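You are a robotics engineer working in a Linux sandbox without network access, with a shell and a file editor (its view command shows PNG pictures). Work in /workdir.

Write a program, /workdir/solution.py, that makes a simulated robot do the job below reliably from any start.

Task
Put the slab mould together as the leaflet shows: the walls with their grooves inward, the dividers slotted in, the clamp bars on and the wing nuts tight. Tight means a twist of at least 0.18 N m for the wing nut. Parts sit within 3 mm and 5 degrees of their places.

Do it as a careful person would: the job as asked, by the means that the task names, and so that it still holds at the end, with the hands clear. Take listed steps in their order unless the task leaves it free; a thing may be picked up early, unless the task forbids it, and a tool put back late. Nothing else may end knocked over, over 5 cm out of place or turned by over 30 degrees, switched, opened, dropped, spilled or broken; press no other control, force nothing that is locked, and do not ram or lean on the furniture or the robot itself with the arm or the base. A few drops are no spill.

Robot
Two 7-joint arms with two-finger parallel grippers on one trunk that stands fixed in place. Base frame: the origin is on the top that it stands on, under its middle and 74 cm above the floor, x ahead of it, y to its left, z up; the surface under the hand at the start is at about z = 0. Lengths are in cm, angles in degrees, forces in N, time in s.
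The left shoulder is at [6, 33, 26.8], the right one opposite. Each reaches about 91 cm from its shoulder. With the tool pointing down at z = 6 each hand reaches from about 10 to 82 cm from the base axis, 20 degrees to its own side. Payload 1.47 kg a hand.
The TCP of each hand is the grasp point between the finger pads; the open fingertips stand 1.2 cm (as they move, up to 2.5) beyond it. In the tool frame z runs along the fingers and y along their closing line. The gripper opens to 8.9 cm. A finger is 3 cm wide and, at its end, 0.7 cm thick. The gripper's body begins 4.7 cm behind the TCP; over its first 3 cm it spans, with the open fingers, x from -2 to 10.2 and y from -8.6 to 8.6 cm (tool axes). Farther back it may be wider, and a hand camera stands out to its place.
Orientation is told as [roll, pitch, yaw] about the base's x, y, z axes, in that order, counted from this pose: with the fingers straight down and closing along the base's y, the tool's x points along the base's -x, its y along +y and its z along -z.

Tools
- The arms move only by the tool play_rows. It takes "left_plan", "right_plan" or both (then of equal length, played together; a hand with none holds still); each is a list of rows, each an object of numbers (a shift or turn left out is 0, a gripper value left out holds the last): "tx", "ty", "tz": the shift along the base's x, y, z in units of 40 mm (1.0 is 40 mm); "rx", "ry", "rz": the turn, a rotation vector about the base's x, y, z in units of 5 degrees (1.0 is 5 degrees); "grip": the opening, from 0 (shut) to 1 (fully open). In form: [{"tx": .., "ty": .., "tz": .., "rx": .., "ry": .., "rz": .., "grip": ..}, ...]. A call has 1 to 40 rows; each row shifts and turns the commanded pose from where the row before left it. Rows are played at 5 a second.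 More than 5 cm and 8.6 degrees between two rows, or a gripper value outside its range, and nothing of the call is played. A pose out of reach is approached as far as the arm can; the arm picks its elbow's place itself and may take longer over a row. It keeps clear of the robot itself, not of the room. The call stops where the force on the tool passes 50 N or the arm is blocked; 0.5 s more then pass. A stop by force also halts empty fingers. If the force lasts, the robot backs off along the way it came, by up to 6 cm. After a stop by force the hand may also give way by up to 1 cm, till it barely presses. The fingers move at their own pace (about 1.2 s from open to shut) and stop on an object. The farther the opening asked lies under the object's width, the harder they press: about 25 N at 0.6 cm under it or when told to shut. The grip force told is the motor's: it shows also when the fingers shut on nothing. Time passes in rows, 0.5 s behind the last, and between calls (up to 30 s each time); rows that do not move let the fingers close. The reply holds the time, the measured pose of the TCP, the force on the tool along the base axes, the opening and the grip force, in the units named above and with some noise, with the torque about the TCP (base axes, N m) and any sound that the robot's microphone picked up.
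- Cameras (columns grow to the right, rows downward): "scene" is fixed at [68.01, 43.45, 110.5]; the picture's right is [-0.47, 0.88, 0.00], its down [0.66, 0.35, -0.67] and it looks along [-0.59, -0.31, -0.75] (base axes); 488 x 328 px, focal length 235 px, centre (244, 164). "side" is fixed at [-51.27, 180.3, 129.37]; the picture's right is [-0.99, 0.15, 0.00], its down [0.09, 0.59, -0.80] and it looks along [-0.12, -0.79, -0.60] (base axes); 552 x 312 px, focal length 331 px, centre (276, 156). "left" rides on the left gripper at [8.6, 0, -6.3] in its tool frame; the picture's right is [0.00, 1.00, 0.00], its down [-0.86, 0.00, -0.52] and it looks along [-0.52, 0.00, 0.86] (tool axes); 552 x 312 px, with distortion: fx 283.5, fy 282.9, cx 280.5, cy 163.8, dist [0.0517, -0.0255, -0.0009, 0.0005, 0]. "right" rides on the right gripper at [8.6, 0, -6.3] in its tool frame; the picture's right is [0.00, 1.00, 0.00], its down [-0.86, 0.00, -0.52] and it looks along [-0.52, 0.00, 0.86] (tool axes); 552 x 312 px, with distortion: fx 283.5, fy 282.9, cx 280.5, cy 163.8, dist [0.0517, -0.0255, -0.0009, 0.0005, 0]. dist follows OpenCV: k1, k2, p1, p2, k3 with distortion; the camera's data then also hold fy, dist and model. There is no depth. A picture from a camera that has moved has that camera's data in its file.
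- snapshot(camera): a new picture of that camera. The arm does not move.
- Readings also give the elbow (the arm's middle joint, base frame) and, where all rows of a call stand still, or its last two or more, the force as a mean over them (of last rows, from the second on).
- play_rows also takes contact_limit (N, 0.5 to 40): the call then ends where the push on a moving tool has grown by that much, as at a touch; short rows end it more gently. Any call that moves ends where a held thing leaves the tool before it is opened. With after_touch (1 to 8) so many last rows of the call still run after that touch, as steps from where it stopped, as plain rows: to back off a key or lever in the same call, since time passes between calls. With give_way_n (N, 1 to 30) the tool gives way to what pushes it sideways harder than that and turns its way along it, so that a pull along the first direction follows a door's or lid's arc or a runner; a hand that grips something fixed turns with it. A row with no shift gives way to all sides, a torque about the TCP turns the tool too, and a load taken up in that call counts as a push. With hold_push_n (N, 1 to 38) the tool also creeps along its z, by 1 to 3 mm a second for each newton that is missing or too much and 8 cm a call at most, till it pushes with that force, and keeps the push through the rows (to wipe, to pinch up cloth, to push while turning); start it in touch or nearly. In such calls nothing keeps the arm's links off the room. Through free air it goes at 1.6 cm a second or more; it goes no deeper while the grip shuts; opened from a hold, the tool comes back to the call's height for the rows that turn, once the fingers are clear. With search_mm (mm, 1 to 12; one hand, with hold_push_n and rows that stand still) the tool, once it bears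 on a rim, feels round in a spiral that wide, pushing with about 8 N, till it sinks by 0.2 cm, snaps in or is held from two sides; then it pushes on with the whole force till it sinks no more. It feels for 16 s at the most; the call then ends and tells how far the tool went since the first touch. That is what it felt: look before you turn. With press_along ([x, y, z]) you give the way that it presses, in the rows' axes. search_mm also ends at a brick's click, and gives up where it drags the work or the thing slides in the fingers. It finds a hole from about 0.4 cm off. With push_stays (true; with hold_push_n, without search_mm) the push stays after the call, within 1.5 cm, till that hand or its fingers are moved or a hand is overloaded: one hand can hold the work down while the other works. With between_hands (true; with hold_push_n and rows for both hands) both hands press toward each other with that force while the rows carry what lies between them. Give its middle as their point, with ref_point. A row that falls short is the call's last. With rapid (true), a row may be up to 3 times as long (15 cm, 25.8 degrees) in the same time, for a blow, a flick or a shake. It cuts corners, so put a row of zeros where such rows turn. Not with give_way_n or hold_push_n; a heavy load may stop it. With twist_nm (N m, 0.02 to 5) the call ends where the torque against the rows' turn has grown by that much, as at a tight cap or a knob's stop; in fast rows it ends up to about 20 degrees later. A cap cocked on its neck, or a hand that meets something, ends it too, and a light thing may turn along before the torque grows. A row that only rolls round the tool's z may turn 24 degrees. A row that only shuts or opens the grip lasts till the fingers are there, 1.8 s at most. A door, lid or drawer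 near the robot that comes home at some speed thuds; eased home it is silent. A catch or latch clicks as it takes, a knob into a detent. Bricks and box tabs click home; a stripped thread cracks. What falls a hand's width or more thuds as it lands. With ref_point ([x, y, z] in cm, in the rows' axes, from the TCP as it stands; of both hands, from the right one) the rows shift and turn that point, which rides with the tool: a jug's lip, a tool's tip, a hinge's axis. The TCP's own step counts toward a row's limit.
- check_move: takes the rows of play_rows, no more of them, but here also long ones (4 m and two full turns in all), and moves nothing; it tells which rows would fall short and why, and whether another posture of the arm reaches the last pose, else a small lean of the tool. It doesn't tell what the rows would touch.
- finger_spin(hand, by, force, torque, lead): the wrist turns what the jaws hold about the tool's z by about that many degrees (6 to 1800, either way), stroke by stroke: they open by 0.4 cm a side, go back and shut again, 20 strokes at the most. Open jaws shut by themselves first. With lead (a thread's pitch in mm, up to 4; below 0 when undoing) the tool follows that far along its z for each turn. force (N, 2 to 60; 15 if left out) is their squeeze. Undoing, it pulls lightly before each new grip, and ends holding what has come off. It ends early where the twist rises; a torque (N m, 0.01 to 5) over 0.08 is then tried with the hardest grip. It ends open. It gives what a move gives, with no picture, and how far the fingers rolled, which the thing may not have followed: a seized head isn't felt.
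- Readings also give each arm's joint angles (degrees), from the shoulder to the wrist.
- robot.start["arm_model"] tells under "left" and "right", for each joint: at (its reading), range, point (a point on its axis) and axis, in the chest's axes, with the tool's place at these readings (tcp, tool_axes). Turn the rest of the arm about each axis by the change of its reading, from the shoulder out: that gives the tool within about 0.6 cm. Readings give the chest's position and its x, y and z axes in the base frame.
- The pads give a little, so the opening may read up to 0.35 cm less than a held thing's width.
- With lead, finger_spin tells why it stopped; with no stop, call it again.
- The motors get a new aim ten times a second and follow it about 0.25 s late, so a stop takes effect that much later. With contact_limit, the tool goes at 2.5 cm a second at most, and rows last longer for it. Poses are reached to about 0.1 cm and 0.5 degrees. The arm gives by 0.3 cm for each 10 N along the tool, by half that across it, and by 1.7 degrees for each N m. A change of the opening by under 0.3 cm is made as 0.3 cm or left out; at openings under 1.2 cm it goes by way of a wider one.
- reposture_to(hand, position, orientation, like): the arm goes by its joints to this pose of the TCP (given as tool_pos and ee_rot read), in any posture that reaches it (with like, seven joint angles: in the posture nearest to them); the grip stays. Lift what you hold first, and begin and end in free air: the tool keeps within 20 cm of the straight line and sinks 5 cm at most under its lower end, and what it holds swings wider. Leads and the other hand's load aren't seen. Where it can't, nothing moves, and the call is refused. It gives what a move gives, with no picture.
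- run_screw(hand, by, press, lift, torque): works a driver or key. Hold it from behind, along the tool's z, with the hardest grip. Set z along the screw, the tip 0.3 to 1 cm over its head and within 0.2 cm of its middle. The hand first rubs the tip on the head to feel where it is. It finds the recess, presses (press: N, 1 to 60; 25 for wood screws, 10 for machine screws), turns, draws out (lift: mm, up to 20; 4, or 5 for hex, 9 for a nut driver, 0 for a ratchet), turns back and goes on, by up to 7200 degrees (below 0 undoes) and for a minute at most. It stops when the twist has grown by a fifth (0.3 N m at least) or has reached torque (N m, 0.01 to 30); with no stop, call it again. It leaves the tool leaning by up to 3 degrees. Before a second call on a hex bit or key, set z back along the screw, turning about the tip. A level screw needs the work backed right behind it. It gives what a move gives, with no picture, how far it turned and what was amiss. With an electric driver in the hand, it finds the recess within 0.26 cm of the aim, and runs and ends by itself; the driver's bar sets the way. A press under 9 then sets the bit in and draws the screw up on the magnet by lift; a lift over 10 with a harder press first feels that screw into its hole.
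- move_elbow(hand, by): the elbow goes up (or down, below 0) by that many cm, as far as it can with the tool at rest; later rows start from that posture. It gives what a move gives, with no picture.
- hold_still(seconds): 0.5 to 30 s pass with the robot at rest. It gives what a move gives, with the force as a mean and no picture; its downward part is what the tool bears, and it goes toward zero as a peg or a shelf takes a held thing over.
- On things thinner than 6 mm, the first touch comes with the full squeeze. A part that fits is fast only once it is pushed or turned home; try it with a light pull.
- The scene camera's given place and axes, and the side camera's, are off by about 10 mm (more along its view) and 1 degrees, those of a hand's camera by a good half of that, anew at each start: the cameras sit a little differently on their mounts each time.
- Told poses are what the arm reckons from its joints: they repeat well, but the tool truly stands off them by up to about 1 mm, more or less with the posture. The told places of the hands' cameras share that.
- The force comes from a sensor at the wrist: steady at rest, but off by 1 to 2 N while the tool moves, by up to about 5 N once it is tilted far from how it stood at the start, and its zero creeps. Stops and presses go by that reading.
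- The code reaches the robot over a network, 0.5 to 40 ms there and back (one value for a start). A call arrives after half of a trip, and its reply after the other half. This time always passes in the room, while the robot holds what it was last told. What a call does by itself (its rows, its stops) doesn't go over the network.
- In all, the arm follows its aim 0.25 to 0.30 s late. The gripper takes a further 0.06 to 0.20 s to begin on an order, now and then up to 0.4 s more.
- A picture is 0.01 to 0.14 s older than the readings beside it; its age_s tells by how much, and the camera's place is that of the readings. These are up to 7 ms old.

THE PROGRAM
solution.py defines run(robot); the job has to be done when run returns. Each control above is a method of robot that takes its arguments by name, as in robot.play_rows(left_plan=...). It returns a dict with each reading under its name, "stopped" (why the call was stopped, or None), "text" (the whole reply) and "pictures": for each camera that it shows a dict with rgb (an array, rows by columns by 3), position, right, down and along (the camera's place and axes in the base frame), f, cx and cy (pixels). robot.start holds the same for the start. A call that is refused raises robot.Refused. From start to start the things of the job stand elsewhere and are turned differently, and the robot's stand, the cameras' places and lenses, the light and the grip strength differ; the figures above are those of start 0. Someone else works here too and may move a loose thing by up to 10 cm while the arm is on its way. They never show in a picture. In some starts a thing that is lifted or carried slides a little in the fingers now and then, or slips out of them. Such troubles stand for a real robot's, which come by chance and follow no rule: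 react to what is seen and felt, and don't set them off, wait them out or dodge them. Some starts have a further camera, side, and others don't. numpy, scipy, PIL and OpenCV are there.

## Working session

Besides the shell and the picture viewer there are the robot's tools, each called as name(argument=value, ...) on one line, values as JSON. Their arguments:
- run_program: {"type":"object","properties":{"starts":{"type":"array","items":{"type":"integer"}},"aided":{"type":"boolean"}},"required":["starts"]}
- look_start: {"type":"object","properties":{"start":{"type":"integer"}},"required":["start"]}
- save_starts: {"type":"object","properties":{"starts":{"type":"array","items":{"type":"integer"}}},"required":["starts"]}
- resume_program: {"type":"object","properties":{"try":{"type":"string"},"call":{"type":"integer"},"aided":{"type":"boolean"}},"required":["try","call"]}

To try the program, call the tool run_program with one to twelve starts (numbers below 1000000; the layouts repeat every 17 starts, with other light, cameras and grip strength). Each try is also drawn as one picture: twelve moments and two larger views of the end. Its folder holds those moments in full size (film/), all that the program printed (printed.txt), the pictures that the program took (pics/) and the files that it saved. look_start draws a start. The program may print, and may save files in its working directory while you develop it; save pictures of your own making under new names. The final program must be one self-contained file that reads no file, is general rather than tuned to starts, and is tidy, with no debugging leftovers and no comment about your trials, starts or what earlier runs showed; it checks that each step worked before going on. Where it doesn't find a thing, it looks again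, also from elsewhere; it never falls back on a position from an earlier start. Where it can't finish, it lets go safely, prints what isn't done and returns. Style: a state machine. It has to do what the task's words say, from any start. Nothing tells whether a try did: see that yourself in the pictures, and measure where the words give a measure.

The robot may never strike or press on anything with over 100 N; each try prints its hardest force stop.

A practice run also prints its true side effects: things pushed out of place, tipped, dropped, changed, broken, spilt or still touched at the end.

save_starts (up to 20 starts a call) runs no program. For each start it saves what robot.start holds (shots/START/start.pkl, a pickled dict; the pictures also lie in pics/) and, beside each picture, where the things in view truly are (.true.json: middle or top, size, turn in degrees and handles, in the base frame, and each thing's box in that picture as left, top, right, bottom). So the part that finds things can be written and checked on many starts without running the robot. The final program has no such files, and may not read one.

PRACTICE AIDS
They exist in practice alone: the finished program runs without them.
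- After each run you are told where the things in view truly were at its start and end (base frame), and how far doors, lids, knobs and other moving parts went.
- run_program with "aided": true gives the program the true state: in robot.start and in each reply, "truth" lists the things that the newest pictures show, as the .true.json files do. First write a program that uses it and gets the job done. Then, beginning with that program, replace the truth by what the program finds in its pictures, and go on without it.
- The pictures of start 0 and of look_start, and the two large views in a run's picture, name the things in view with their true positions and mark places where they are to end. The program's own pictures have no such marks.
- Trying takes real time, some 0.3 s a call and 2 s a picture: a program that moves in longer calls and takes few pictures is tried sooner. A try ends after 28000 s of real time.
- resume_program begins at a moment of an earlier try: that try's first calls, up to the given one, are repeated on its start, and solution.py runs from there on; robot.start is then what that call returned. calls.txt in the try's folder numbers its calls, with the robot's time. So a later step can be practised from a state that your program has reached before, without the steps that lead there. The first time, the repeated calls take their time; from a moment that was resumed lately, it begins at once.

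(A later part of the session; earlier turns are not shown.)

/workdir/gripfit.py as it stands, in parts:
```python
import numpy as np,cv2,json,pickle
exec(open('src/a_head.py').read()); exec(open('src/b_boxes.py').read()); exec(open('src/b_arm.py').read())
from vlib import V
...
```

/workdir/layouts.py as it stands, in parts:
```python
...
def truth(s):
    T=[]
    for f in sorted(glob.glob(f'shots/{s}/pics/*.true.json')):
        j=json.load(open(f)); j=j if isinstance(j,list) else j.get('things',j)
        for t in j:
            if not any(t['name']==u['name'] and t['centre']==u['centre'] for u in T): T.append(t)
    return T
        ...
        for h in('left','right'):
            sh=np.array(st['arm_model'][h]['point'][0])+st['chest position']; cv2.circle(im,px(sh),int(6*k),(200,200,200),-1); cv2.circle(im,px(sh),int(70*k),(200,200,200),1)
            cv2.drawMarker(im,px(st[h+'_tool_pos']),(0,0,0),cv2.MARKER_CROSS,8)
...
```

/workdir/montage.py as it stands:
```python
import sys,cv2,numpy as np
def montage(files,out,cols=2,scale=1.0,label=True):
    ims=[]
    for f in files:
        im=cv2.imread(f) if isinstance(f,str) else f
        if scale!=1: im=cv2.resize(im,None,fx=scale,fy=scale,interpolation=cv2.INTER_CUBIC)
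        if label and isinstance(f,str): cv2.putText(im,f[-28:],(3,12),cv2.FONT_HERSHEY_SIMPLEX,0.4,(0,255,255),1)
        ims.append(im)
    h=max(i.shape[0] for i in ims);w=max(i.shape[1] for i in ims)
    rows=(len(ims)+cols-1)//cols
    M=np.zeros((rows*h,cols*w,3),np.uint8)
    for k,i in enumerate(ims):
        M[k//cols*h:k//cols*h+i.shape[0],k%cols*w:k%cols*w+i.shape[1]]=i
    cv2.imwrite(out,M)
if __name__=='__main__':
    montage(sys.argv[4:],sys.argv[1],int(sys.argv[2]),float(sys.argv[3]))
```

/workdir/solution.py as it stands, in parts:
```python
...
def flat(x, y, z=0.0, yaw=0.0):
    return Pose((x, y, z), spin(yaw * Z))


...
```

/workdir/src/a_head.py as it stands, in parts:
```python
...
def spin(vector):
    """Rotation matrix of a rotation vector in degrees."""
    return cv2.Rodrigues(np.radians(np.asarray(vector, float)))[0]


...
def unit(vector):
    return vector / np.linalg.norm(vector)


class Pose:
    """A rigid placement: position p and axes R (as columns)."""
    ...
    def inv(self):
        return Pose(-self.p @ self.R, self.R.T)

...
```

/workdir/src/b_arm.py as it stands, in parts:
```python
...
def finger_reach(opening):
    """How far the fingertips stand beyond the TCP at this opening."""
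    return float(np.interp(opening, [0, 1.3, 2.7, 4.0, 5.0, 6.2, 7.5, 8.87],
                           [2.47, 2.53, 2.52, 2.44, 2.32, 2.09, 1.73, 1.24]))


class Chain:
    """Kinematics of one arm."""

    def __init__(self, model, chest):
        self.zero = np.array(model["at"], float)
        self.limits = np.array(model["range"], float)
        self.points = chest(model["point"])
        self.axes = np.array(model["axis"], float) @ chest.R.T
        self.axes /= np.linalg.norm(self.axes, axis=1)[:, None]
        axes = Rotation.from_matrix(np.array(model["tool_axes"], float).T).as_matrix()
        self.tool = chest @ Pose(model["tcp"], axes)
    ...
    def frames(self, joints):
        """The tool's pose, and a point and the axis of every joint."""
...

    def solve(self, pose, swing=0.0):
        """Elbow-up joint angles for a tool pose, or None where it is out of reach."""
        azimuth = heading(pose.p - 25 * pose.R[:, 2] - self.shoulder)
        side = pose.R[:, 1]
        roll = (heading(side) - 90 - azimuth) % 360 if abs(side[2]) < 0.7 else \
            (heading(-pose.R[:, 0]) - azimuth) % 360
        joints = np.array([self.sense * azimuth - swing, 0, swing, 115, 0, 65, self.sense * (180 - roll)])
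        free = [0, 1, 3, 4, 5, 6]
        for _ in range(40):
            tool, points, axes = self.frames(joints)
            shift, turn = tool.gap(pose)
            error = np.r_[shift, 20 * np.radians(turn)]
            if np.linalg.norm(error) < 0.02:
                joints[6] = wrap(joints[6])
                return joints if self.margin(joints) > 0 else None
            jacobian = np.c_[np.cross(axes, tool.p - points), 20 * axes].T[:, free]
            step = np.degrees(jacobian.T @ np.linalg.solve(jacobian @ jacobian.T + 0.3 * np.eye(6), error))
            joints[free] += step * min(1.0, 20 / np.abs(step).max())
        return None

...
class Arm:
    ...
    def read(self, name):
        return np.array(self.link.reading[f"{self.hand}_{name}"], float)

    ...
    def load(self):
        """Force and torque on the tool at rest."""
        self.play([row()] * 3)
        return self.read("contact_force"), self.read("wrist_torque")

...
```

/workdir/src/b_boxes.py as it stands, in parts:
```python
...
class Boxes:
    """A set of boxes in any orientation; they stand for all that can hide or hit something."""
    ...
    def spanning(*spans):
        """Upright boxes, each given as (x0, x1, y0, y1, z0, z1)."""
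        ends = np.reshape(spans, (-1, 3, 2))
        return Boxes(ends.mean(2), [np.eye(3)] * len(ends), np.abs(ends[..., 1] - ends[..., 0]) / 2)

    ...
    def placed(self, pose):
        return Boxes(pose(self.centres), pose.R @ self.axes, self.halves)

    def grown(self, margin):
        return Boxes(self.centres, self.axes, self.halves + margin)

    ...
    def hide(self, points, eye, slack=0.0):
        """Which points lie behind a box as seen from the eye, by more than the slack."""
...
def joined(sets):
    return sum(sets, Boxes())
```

View /workdir/tmp/m1.png

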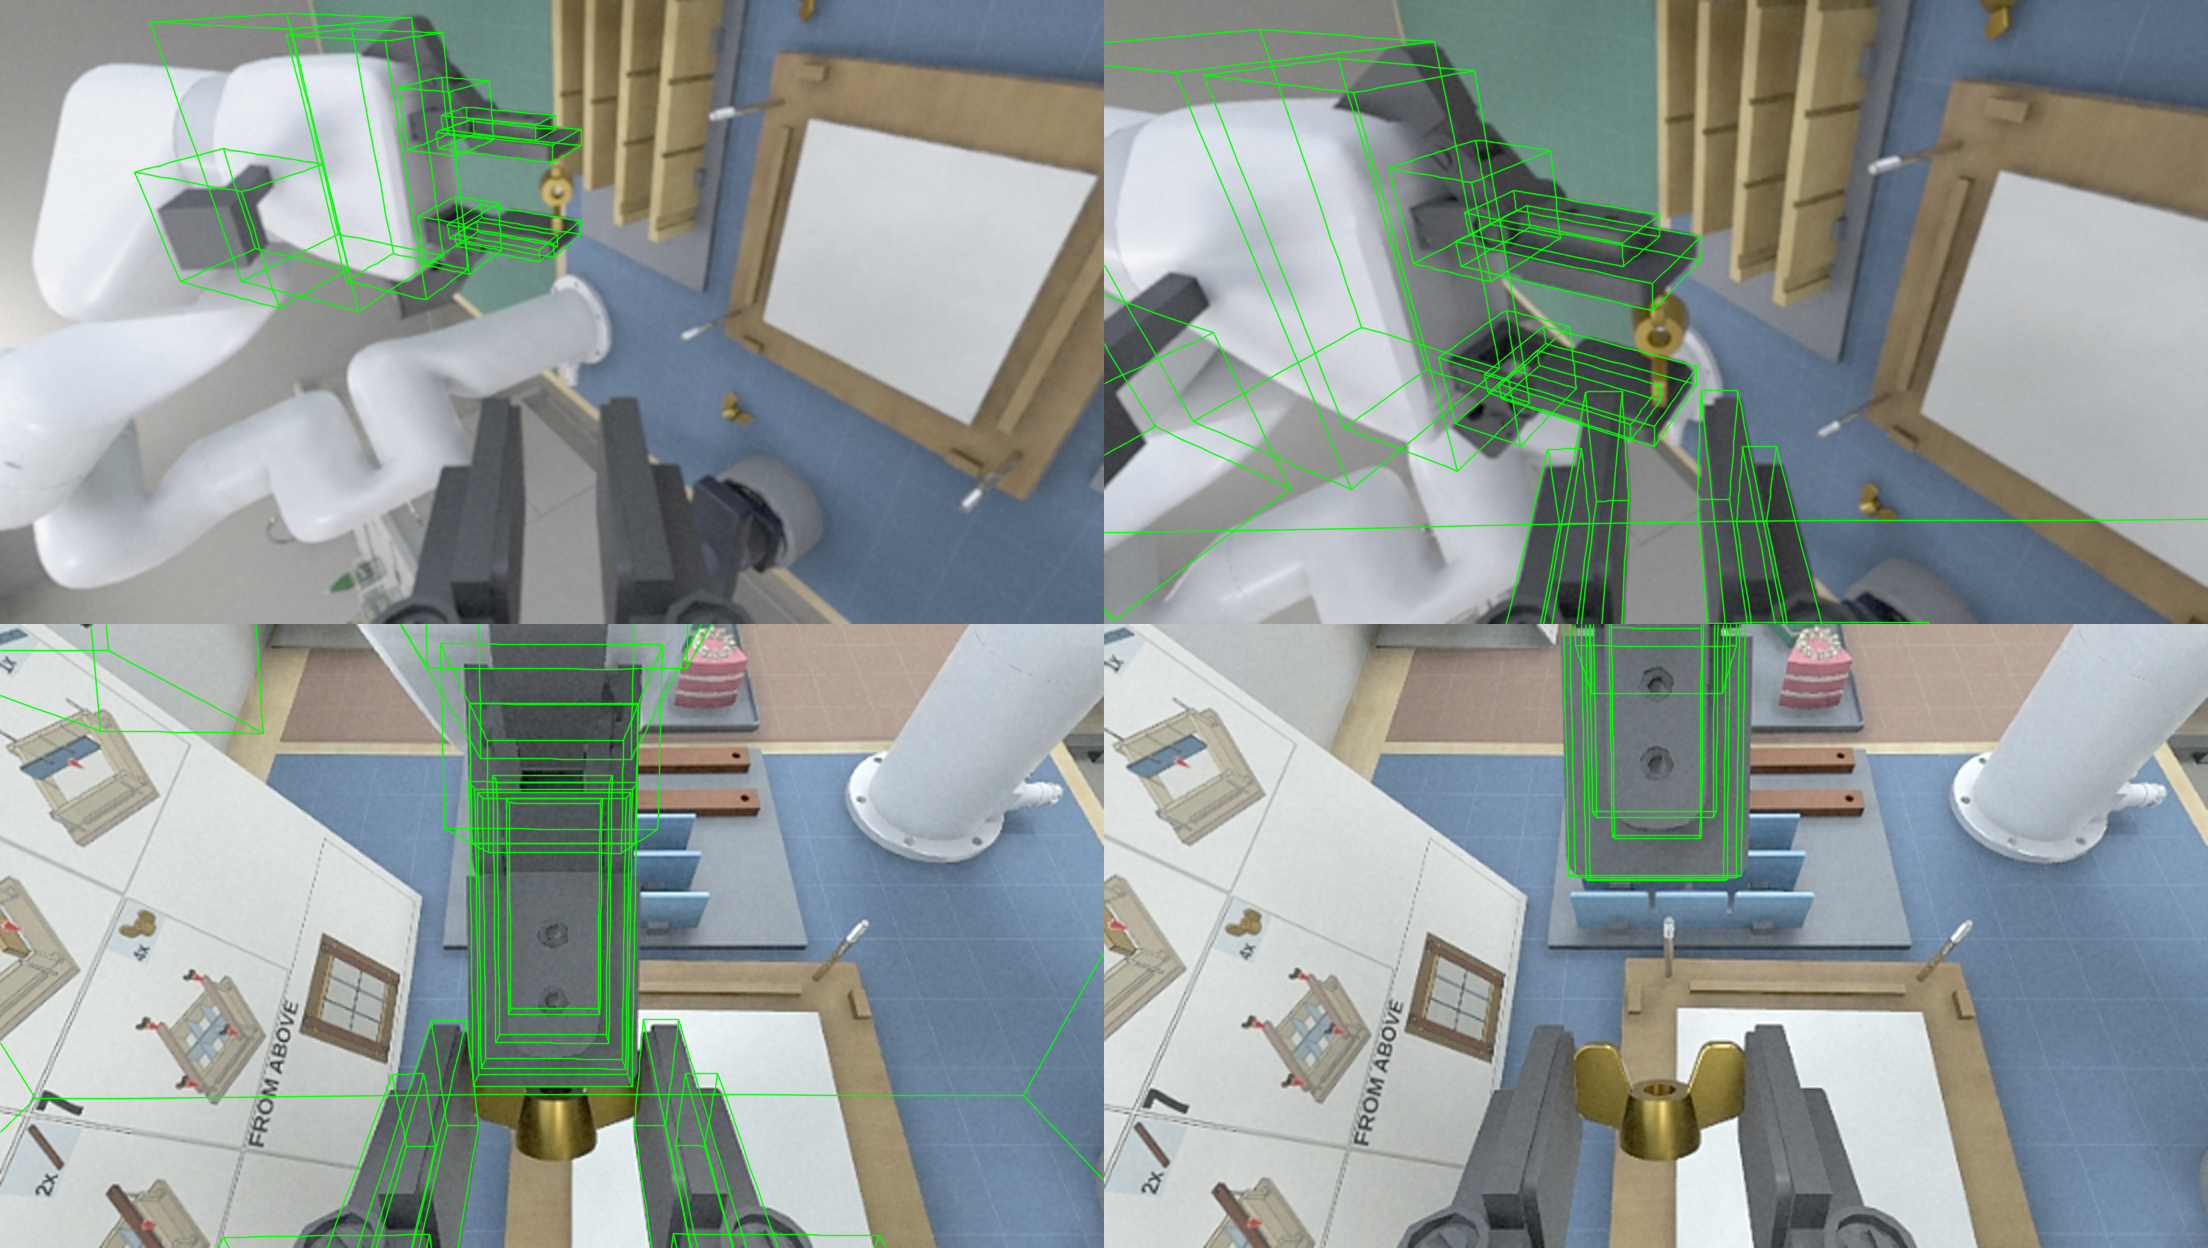

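```bash
cd /workdir && python3 - <<'EOF'
from layouts import truth
S={}
for s in range(17):
    for t in truth(s): S.setdefault(t['name'],set()).add((tuple(t['size']),tuple(t['foot_top_z'])))
for k,v in S.items(): print(k,v)
EOF
cat > src/c_parts.py <<'EOF'


# ---------------------------------------------------------------- the parts

PLATE_TOP = 2.0
FLOOR_TOP = 2.6
RIM = 7.0
STUD_TOP = 9.4
STUDS = [(x, y) for x in (9.0, -9.0) for y in (11.0, -11.0)]
HOLDER_TOP = 0.8
GROOVE_DEPTH = 0.4
CELL = 2.87

# Mixes of red, green and blue in which a top face is brighter than what lies beside it.
WHITE_TINT = np.array([0.0, 0.3, 1.0])
WOOD_TINT = np.array([1.0, 0.0, -0.6])
BLUE_TINT = np.array([-1.2, 1.0, 0.7])
RED_TINT = np.array([1.0, -1.0, 0.0])


class Outline:
    """Points along the edges of level faces. Each face is (corners anticlockwise, z, depth, tint)."""

    def __init__(self, faces):
        samples = []
        for corners, z, depth, tint in faces:
            for start, end in zip(corners, corners[1:] + corners[:1]):
                start, end = np.r_[start, z], np.r_[end, z]
                length, along = np.linalg.norm(end - start), unit(end - start)
                count = max(1, round(length / (0.06 if length < 1.5 else 0.15 if length < 3 else 0.25)))
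                for at in (np.arange(count) + 0.5) * length / count:
                    samples.append((start + at * along, along, min(at, length - at), depth, tint))
        self.points, self.along, self.inset, self.depth, self.tint = map(np.array, zip(*samples))
        self.outward = np.cross(self.along, Z)


def rectangle(x0, x1, y0, y1):
    return [(x0, y0), (x1, y0), (x1, y1), (x0, y1)]


class Kind:
    """The shape of a part: x along its length, z up, the origin in the middle of its foot."""

    def __init__(self, name, size, faces, boxes=None):
        self.name = name
        self.size = np.array(size, float)
        self.length, self.width, self.height = size
        self.outline = Outline(faces)
        self.boxes = boxes or Boxes(self.height / 2 * Z, np.eye(3), self.size / 2)


def wall(name, length, grooves):
    """A wall whose grooves, given as (place, width), face its +y."""
    corners = [(-length / 2, 0.6), (-length / 2, -0.6), (length / 2, -0.6), (length / 2, 0.6)]
    for place, width in sorted(grooves, reverse=True):
        high, low = place + width / 2, place - width / 2
        corners += [(high, 0.6), (high, 0.6 - GROOVE_DEPTH), (low, 0.6 - GROOVE_DEPTH), (low, 0.6)]
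    return Kind(name, (length, 1.2, 5.0), [(corners, 5.0, 5.0, WOOD_TINT)])


def divider(name, length, top_slots):
    ends = [-length / 2] + [place + side for place in top_slots for side in (-0.26, 0.26)] + [length / 2]
    faces = [(rectangle(x0, x1, -0.2, 0.2), 4.4, 4.4, BLUE_TINT) for x0, x1 in zip(ends[::2], ends[1::2])]
    return Kind(name, (length, 0.4, 4.4), faces)


def clamp_bar():
    holes = [[(x + 0.33 * math.cos(a), -0.33 * math.sin(a)) for a in np.arange(12) * math.pi / 6] for x in (-11, 11)]
    faces = [(corners, 1.2, 1.2, RED_TINT) for corners in [rectangle(-12.2, 12.2, -1.1, 1.1)] + holes]
    return Kind("clamp bar", (24.4, 2.2, 1.2), faces)


def mould_base():
    ledges = [(-7.5, 7.5, y - 0.38, y + 0.38) for y in (-9.85, 9.85)]
    ledges += [(x - 0.43, x + 0.43, y - 1, y + 1) for x in (-11.3, 11.3) for y in (-8.8, 8.8)]
    levels = [((-12.18, 12.18, -12.38, 12.38), 0.0, PLATE_TOP, WOOD_TINT),
              ((-8.35, 8.35, -8.15, 8.15), PLATE_TOP, FLOOR_TOP, WHITE_TINT)]
    levels += [(ledge, PLATE_TOP, PLATE_TOP + 0.8, WOOD_TINT) for ledge in ledges]
    spans = [span + (low, high) for span, low, high, _ in levels]
    spans += [(x - 0.3, x + 0.3, y - 0.3, y + 0.3, PLATE_TOP, STUD_TOP) for x, y in STUDS]
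    faces = [(rectangle(*span), high, high - low, tint) for span, low, high, tint in levels]
    return Kind("base", (24.4, 24.8, PLATE_TOP), faces, Boxes.spanning(*spans))


BASE = mould_base()
LONG_WALL = wall("long wall", 21.6, [(-9.0, 1.32), (-CELL, 0.52), (CELL, 0.52), (9.0, 1.32)])
SHORT_WALL = wall("short wall", 17.08, [(0.0, 0.52)])
TWO_SLOT = divider("two-slot divider", 17.48, [-CELL, CELL])
ONE_SLOT = divider("one-slot divider", 17.08, [])
BAR = clamp_bar()


class Thing:
    """A part and where it is."""

    def __init__(self, kind, pose):
        self.kind, self.pose = kind, pose

    @property
    def boxes(self):
        return self.kind.boxes.placed(self.pose)
EOF
cat > src/d_camera.py <<'EOF'


# ---------------------------------------------------------------- pictures

class Eye:
    """What has been learnt about a hand's camera: how it sits on its mount, and its colour cast."""

    def __init__(self):
        self.error = np.zeros(6)
        self.balance = np.ones(3, np.float32)

    @property
    def correction(self):
        return Pose(self.error[:3], spin(self.error[3:]))


class View:
    """One picture of a hand's camera, with the robot's parts that stood in its way."""

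    def __init__(self, picture, eye, robot_boxes):
        self.rgb = np.asarray(picture["rgb"], np.uint8)
        self.eye, self.robot_boxes = eye, robot_boxes
        axes = np.c_[picture["right"], picture["down"], picture["along"]]
        self.told = Pose(picture["position"], Rotation.from_matrix(axes).as_matrix())
        self.focal = np.array([picture["f"], picture.get("fy", picture["f"])], float)
        self.centre = np.array([picture["cx"], picture["cy"]], float) - 0.5
        self.lens = np.array(picture.get("dist", np.zeros(5)), float)
        self.size = np.array(self.rgb.shape[1::-1])

    @property
    def pose(self):
        return self.told @ self.eye.correction

    def colours(self, blur=0.7):
        return cv2.GaussianBlur(self.rgb * self.eye.balance, (0, 0), blur)

    def project(self, points):
        """Pixels of points; those behind the camera or far off its axis land outside the picture."""
        local = self.pose.local(points)
        x, y = np.moveaxis(local[..., :2] / np.maximum(local[..., 2:], 1e-3), -1, 0)
        k1, k2, p1, p2, k3 = self.lens
        r2 = np.minimum(x * x + y * y, 2.0)
        gain = 1 + r2 * (k1 + r2 * (k2 + r2 * k3))
        bent = np.stack([x * gain + 2 * p1 * x * y + p2 * (r2 + 2 * x * x),
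                         y * gain + 2 * p2 * x * y + p1 * (r2 + 2 * y * y)], -1)
        return np.where((r2 < 2.0)[..., None], bent * self.focal + self.centre, -1000.0)

    def within(self, pixels, border=2.0):
        return ((pixels > border) & (pixels < self.size - 1 - border)).all(-1)

    def free_mask(self, others=Boxes()):
        """1 where neither the robot nor one of the other boxes is in the picture."""
        mask = np.ones(self.size[::-1], np.float32)
        for corners in self.pose.local((self.robot_boxes + others).corners()):
            front, back = corners[corners[:, 2] > 0.5], corners[corners[:, 2] <= 0.5]
            if len(front):
                cuts = [a + (b - a) * (a[2] - 0.5) / (a[2] - b[2]) for a in front for b in back]
                points = np.vstack([front] + cuts)
                pixels = points[:, :2] / points[:, 2:] * self.focal * 1.015 + self.centre
                cv2.fillConvexPoly(mask, cv2.convexHull(pixels.round().astype(np.int32)), 0.0)
        return mask


def sample(image, pixels, how=cv2.INTER_LINEAR):
    """Values of an image at pixels given as a table (rows, columns, 2)."""
    return cv2.remap(image, pixels.astype(np.float32), None, how)


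# ---------------------------------------------------------------- fitting edges

class Match:
    """The edges in a view that lie nearest to a thing's outline."""

    def __init__(self, view, colours, thing, blockers, reach):
        outline, camera = thing.kind.outline, view.pose
        points = thing.pose(outline.points)
        at = view.project(points)
        along = view.project(thing.pose(outline.points + 0.05 * outline.along)) - at
        scale = np.linalg.norm(along, axis=1) / 0.05 + 1e-9
        along /= 0.05 * scale[:, None]
        normal = along[:, ::-1] * [-1, 1]
        outward = view.project(thing.pose(outline.points + 0.05 * outline.outward)) - at
        normal *= np.sign((normal * outward).sum(1))[:, None]
        foot = view.project(thing.pose(outline.points - outline.depth[:, None] * Z))
        flank = ((foot - at) * normal).sum(1)
        usable = view.within(at, reach + 3) & ((flank < 0.3) | (flank > 4))
        usable &= (outline.inset * scale > 2) | (outline.inset > 0.08) & (scale > 12) & (outline.inset * scale > 1.2)
        keep = np.flatnonzero(usable)
        keep = keep[~(blockers + view.robot_boxes + thing.boxes.grown(-0.03)).hide(points[keep], camera.p)]
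        self.index, self.points = keep, points[keep]
        self.offset, self.strength = self._search(colours, at[keep], normal[keep], along[keep],
                                                  outline.tint[keep], reach)
        local, normal = camera.local(self.points), normal[keep]
        pull = np.c_[normal, -(normal * local[:, :2]).sum(1) / local[:, 2]] * view.focal[0] / local[:, 2:]
        self.pull = pull @ camera.R.T

    @staticmethod
    def _search(colours, at, normal, along, tint, reach):
        """Offset in pixels and strength of the best step across each point."""
        if not len(at):
            return np.zeros(0), np.zeros(0)
        offsets = np.arange(-round(2 * reach) - 2, round(2 * reach) + 3) / 2
        line = at[:, None] + offsets[:, None] * normal[:, None]
        profile = sum(sample(colours, line + side * along[:, None], cv2.INTER_CUBIC) for side in (-1, 0, 1)) / 3
        step = profile[:, :-2] - profile[:, 2:]
        size = np.linalg.norm(step, axis=2) * ((step * tint[:, None]).sum(2) > 0)
        before, peak, after = size[:, :-2], size[:, 1:-1], size[:, 2:]
        offsets = offsets[2:-2]
        merit = peak * ((peak >= before) & (peak > after) & (before > 0) & (after > 0))
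        best = np.arange(len(at)), np.argmax(merit * np.exp(-(offsets / reach) ** 2), 1)
        bend = np.minimum(before[best] - 2 * peak[best] + after[best], -1e-6)
        return offsets[best[1]] + np.clip(0.25 * (before[best] - after[best]) / bend, -0.5, 0.5), merit[best]

    @property
    def hits(self):
        return (np.abs(self.offset) < 0.8) & (self.strength > 3)

    def rates(self, centre, axes):
        """How the outline's pixels move with a shift (cm) and a turn (degrees) in these axes."""
        return np.c_[self.pull @ axes, np.radians(np.cross(self.points - centre, self.pull)) @ axes]


class Group:
    """Things that a fit moves as one, and how far they may be off: 3 shifts and 3 turns in given axes."""

    def __init__(self, things, doubt, frame=None):
        self.things, self.doubt = list(things), np.maximum(np.array(doubt, float), 1e-4)
        self.frame = frame or self.things[0].pose
        self.total = np.zeros(6)
        self.motion = Pose()
        self.seen = self.hits = 0
        self.spread = self.doubt

    def move(self, step):
        motion = self.frame @ Pose(step[:3], spin(step[3:])) @ self.frame.inv()
        for thing in self.things:
            thing.pose = motion @ thing.pose
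        self.total += step
        self.motion = motion @ self.motion

    @property
    def quality(self):
        """Share of the outline in sight that was found in its place."""
        return self.hits / max(self.seen, 20)


RESTING = (1.0, 1.0, 0.0, 0.0, 0.0, 4.0)
MOUNT_DOUBT = np.array([0.6, 0.6, 0.6, 0.7, 0.7, 0.7])
COARSE, FINE = (7, 5, 3, 2, 1.5), (3, 2, 1.5)


def fit(views, groups, scenery=(), eyes=(), reaches=COARSE):
    """Moves the groups, and corrects the eyes, till the outlines lie on the edges in the views."""
    pictures = [view.colours() for view in views]
    moving = [thing for group in groups for thing in group.things]
    everything = moving + [thing for thing in scenery if thing not in moving]
    doubt = np.concatenate([group.doubt for group in groups] + [MOUNT_DOUBT] * len(eyes))
    for reach in reaches:
        tables, offsets, weights = [], [], []
        for place, group in enumerate(groups):
            group.seen = group.hits = 0
            for thing in group.things:
                blockers = joined(other.boxes for other in everything if other is not thing).grown(0.15)
                for view, colours in zip(views, pictures):
                    match = Match(view, colours, thing, blockers, reach)
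                    table = np.zeros((len(match.points), len(doubt)))
                    table[:, 6 * place:6 * place + 6] = match.rates(group.frame.p, group.frame.R)
                    if view.eye in eyes:
                        first = 6 * (len(groups) + eyes.index(view.eye))
                        table[:, first:first + 6] = -match.rates(view.pose.p, view.pose.R)
                    tables.append(table)
                    offsets.append(match.offset)
                    weights.append(np.clip((match.strength - 2) / 8, 0, 1) / 0.5 ** 2)
                    group.seen += len(match.points)
                    group.hits += int(match.hits.sum())
        table, offset, weight = np.vstack(tables), np.concatenate(offsets), np.concatenate(weights)
        total = np.concatenate([group.total for group in groups] + [eye.error for eye in eyes])
        step = np.zeros(len(doubt))
        for scale in np.geomspace(reach, reach / 5, 5):
            trust = weight / (1 + ((offset - table @ step) / scale) ** 2)
            normal = table.T @ (table * trust[:, None]) + np.diag(doubt ** -2)
            step = np.linalg.solve(normal, table.T @ (trust * offset) - total / doubt ** 2)
        spread = np.sqrt(np.diag(np.linalg.inv(normal))).reshape(-1, 6)
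        for group, own, own_spread in zip(groups, step.reshape(-1, 6), spread):
            group.move(own)
            group.spread = own_spread
        for eye, own in zip(eyes, step.reshape(-1, 6)[len(groups):]):
            eye.error = eye.error + own
EOF
```

```text
slab mould base {((24.4, 24.8, 9.4), (0.0, 9.4))}
long wall {((21.6, 1.2, 5.0), (0.8, 5.8))}
short wall {((17.1, 1.2, 5.0), (0.8, 5.8))}
one-slot divider {((17.1, 0.4, 4.4), (0.8, 5.2))}
clamp bar {((24.4, 2.2, 1.2), (0.8, 2.0)), ((24.4, 2.2, 1.2), (0.8, 2.4)), ((24.4, 2.2, 1.2), (0.7, 2.4))}
two-slot divider {((17.5, 0.4, 4.4), (0.8, 5.2))}
wing nut {((3.5, 1.7, 2.1), (-0.6, 1.8)), ((3.5, 1.7, 2.1), (-0.5, 2.2)), ((3.5, 1.7, 2.1), (0.4, 2.5)), ((3.5, 1.7, 2.1), (-0.7, 2.0))}
parts holder {((21.5, 28.0, 2.0), (0.0, 2.0)), ((20.0, 28.0, 2.0), (0.0, 2.0))}
leaflet {((42.0, 19.3, 26.5), (0.0, 26.5))}
soap blackberry {((2.1, 2.1, 2.1), (0.4, 2.5))}
green cake slice {((5.2, 6.0, 5.4), (0.4, 5.9))}
pink cake slice {((5.2, 6.0, 5.4), (0.4, 5.9))}
cake parts tray {((21.5, 29.0, 1.1), (0.0, 1.1))}
```

```bash
cd /workdir && python3 - <<'EOF'
s=open('src/b_arm.py').read()
s=s.replace('''class Chain:
    """Kinematics of one arm."""
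''','''def gripper_boxes(opening):
    """The fingers, the gripper's body and the camera, in the tool's frame."""
    tip, pad = finger_reach(opening), opening / 2
    knuckle = 6.2 + 0.27 * opening
    spans = [(-2.0, 2.0, -knuckle, knuckle, -9.5, -4.7), (-3.8, 3.8, -5.6, 5.6, -17.0, -6.0),
             (3.8, 10.2, -2.0, 2.0, -10.5, -4.7)]
    for side in (1, -1):
        spans += [(-1.55, 1.55, side * pad, side * (pad + 0.7), tip - 5.0, tip),
                  (-1.0, 1.0, side * pad, side * (pad + 1.3), tip - 5.0, tip - 1.1),
                  (-1.7, 1.7, side * max(pad - 0.3, 0), side * (pad + 3.0), -4.7, tip - 4.3)]
    return Boxes.spanning(*spans)


class Chain:
    """Kinematics of one arm."""
''')
s=s.replace('''    def solve(self, pose, swing=0.0):
        """Elbow-up joint angles for a tool pose, or None where it is out of reach."""
''','''    def links(self, joints):
        """Boxes around the upper arm, the forearm and the wrist."""
        tool, points, _ = self.frames(joints)
        return (Boxes.rod(points[1], points[2], 8.0, 5.0) + Boxes.rod(points[3], points[4], 7.5, 5.0)
                + Boxes.rod(points[4], points[6], 5.5, 4.5) + Boxes.rod(points[6], tool(-16 * Z), 4.2))

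    def solve(self, pose):
        """Elbow-up joint angles for a tool pose, or None where it is out of reach."""
''')
s=s.replace("joints = np.array([self.sense * azimuth - swing, 0, swing, 115, 0, 65, self.sense * (180 - roll)])","joints = np.array([self.sense * azimuth, 0, 0, 115, 0, 65, self.sense * (180 - roll)])")
open('src/b_arm.py','w').write(s)
EOF
mv src/b_arm.py src/c_arm.py; mv src/c_parts.py src/d_parts.py; mv src/d_camera.py src/e_camera.py
cat > build.sh <<'EOF'
#!/bin/bash
# usage: build.sh [extra dev files]
cd /workdir; cat src/*.py "$@" > solution.py; cat src/*.py > tmp/lib.py
EOF
chmod +x build.sh; cat src/*.py > tmp/lib.py
cat > off.py <<'EOF'
import sys,json,glob,os,pickle,time
exec(open('/workdir/tmp/lib.py').read())
from montage import montage
np.set_printoptions(precision=3,suppress=True,linewidth=200)
CAM=Pose([8.64,0,-6.24],np.c_[[0,1,0],[-.8552,0,-.5182],[-.5182,0,.8552]])
def load_view(png,eye,opening=8.87):
    j=json.load(open(png[:-4]+'.json')); j['rgb']=cv2.imread(png)[...,::-1].copy()
    v=View(j,eye,Boxes()); v.robot_boxes=gripper_boxes(opening).placed(v.told@CAM.inv()).grown(.2); v.name=os.path.basename(png); return v
def draw(v,things,k=2,reach=1.5,gamma=.8,others=()):
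    im=cv2.resize(((v.rgb[...,::-1]/255.)**gamma*255).astype(np.uint8),None,fx=k,fy=k,interpolation=cv2.INTER_CUBIC)
    c=v.colours()
    for t in things:
        m=Match(v,c,t,joined(o.boxes for o in list(things)+list(others) if o is not t).grown(.15),reach)
        for p,h in zip(v.project(m.points),m.hits):
            cv2.circle(im,tuple(((p+.5)*k-.5).round().astype(int)),1 if k>2 else 0,(0,255,0) if h else (0,0,255),-1)
    return im
def edge_report(views,thing,others=()):
    """mean outward offset in cm for every straight edge"""
    o=thing.kind.outline; key=np.round(np.c_[o.outward,(o.points*o.outward).sum(1),o.points[:,2]],2); acc={}
    for v in views:
        m=Match(v,v.colours(),thing,joined(x.boxes for x in others if x is not thing).grown(.15),2)
        rate=(m.pull*(o.outward[m.index]@thing.pose.R.T)).sum(1)
        for i,d,r,s in zip(m.index,m.offset,rate,m.strength):
            if s>3: acc.setdefault(tuple(key[i]),[]).append((d/r,d))
    for k,a in sorted(acc.items()):
        a=np.array(a)
        if len(a)>8: print('  n',np.array(k[:2]),'at',k[3],'z',k[4],'N',len(a),'cm %.3f px %.2f mad %.2f'%(np.median(a[:,0]),np.median(a[:,1]),np.median(abs(a[:,1]-np.median(a[:,1])))))
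EOF
cat > t1.py <<'EOF'
exec(open('off.py').read())
eye=Eye()
F=[f for f in sorted(glob.glob('runs/003_start0/pics/*_left.png')) if 8<=int(os.path.basename(f)[:3])<=56]
V=[load_view(f,eye) for f in F]; print(len(V))
for yaw in (0,90):
  for dz in (0,.3):
    eye.error[:]=0
    b=Thing(BASE,flat(28.8,-4.2,0,yaw)); g=Group([b],(1,1,dz,0,0,4)); t=time.time()
    fit(V,[g],eyes=[eye],reaches=(12,9,7,5,3,2,1.5,1.5)); print(yaw,b.pose.p,b.pose.yaw,eye.error,g.seen,g.quality,g.spread,time.time()-t)
    if yaw==0:
        edge_report(V,b)
        montage([draw(v,[b]) for v in V[:12:2]],'tmp/m1.png',2)
EOF
python3 t1.py
```

```text
15
0 [28.759 -4.222 -0.   ] -0.835775376501487 [ 0.129  0.295 -0.353  0.333 -0.07   0.112] 10487 0.9572804424525603 [0.001 0.001 0.    0.    0.    0.011] 0.6589417457580566
  n [-1.  0.] at -10.87 z 2.8 N 18 cm -0.042 px -0.23 mad 0.02
  n [-1.  0.] at 7.5 z 2.8 N 107 cm -0.027 px -0.24 mad 0.12
  n [-1.  0.] at 8.35 z 2.6 N 698 cm 0.011 px 0.10 mad 0.11
  n [-1.  0.] at 11.73 z 2.8 N 198 cm 0.051 px 0.46 mad 0.32
  n [-1.  0.] at 12.18 z 2.0 N 1123 cm -0.028 px -0.25 mad 0.14
  n [ 0. -1.] at -9.47 z 2.8 N 460 cm -0.022 px -0.23 mad 0.24
  n [ 0. -1.] at -7.8 z 2.8 N 95 cm -0.054 px -0.54 mad 0.26
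  n [ 0. -1.] at 8.15 z 2.6 N 822 cm 0.012 px 0.10 mad 0.07
  n [ 0. -1.] at 9.8 z 2.8 N 98 cm -0.019 px -0.17 mad 0.25
  n [ 0. -1.] at 10.23 z 2.8 N 731 cm 0.006 px 0.05 mad 0.14
  n [ 0. -1.] at 12.38 z 2.0 N 1155 cm -0.020 px -0.15 mad 0.12
  n [0. 1.] at -9.47 z 2.8 N 193 cm -0.031 px -0.18 mad 0.37
  n [0. 1.] at -7.8 z 2.8 N 37 cm -0.055 px -0.46 mad 0.23
  n [0. 1.] at 8.15 z 2.6 N 455 cm -0.003 px -0.02 mad 0.16
  n [0. 1.] at 9.8 z 2.8 N 126 cm -0.008 px -0.07 mad 0.21
  n [0. 1.] at 10.23 z 2.8 N 546 cm 0.001 px 0.01 mad 0.15
  n [0. 1.] at 12.38 z 2.0 N 1048 cm -0.022 px -0.22 mad 0.22
  n [1. 0.] at -10.87 z 2.8 N 44 cm -0.026 px -0.30 mad 0.12
  n [1. 0.] at 7.5 z 2.8 N 123 cm -0.029 px -0.25 mad 0.24
  n [1. 0.] at 8.35 z 2.6 N 857 cm 0.005 px 0.05 mad 0.11
  n [1. 0.] at 11.73 z 2.8 N 228 cm 0.050 px 0.43 mad 0.29
  n [1. 0.] at 12.18 z 2.0 N 1243 cm -0.018 px -0.16 mad 0.14
0 [28.75  -4.227 -0.108] -0.8372163439157277 [ 0.116  0.248 -0.247  0.296 -0.062  0.112] 10497 0.9674192626464704 [0.001 0.001 0.005 0.    0.    0.011] 0.6155064105987549
  n [-1.  0.] at -10.87 z 2.8 N 18 cm -0.090 px -0.50 mad 0.02
  n [-1.  0.] at 7.5 z 2.8 N 107 cm -0.025 px -0.21 mad 0.10
  n [-1.  0.] at 8.35 z 2.6 N 698 cm 0.014 px 0.12 mad 0.12
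  n [-1.  0.] at 11.73 z 2.8 N 197 cm 0.049 px 0.45 mad 0.29
  n [-1.  0.] at 12.18 z 2.0 N 1124 cm -0.026 px -0.23 mad 0.14
  n [ 0. -1.] at -9.47 z 2.8 N 460 cm -0.020 px -0.20 mad 0.12
  n [ 0. -1.] at -7.8 z 2.8 N 96 cm -0.039 px -0.42 mad 0.23
  n [ 0. -1.] at 8.15 z 2.6 N 822 cm 0.015 px 0.12 mad 0.08
  n [ 0. -1.] at 9.8 z 2.8 N 98 cm -0.035 px -0.30 mad 0.18
  n [ 0. -1.] at 10.23 z 2.8 N 731 cm 0.009 px 0.07 mad 0.14
  n [ 0. -1.] at 12.38 z 2.0 N 1164 cm -0.018 px -0.13 mad 0.11
  n [0. 1.] at -9.47 z 2.8 N 191 cm -0.032 px -0.23 mad 0.13
  n [0. 1.] at -7.8 z 2.8 N 37 cm -0.040 px -0.29 mad 0.13
  n [0. 1.] at 8.15 z 2.6 N 455 cm 0.018 px 0.14 mad 0.15
  n [0. 1.] at 9.8 z 2.8 N 127 cm -0.009 px -0.09 mad 0.19
  n [0. 1.] at 10.23 z 2.8 N 546 cm 0.003 px 0.03 mad 0.12
  n [0. 1.] at 12.38 z 2.0 N 1050 cm -0.021 px -0.19 mad 0.14
  n [1. 0.] at -10.87 z 2.8 N 44 cm -0.010 px -0.13 mad 0.17
  n [1. 0.] at 7.5 z 2.8 N 122 cm -0.033 px -0.30 mad 0.21
  n [1. 0.] at 8.35 z 2.6 N 857 cm 0.004 px 0.04 mad 0.11
  n [1. 0.] at 11.73 z 2.8 N 230 cm 0.053 px 0.50 mad 0.32
  n [1. 0.] at 12.18 z 2.0 N 1243 cm -0.017 px -0.15 mad 0.14
90 [28.771 -3.892  0.   ] 89.27999260280072 [-0.229 -0.003 -0.382  0.179  0.736  0.264] 10160 0.34409448818897637 [0.002 0.003 0.    0.    0.    0.019] 0.5992305278778076
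90 [28.81  -4.058 -0.226] 89.32966566942608 [-0.287  0.175  0.17   0.489  0.832  0.047] 10143 0.2764468106083013 [0.003 0.003 0.01  0.    0.    0.022] 0.6037814617156982
```

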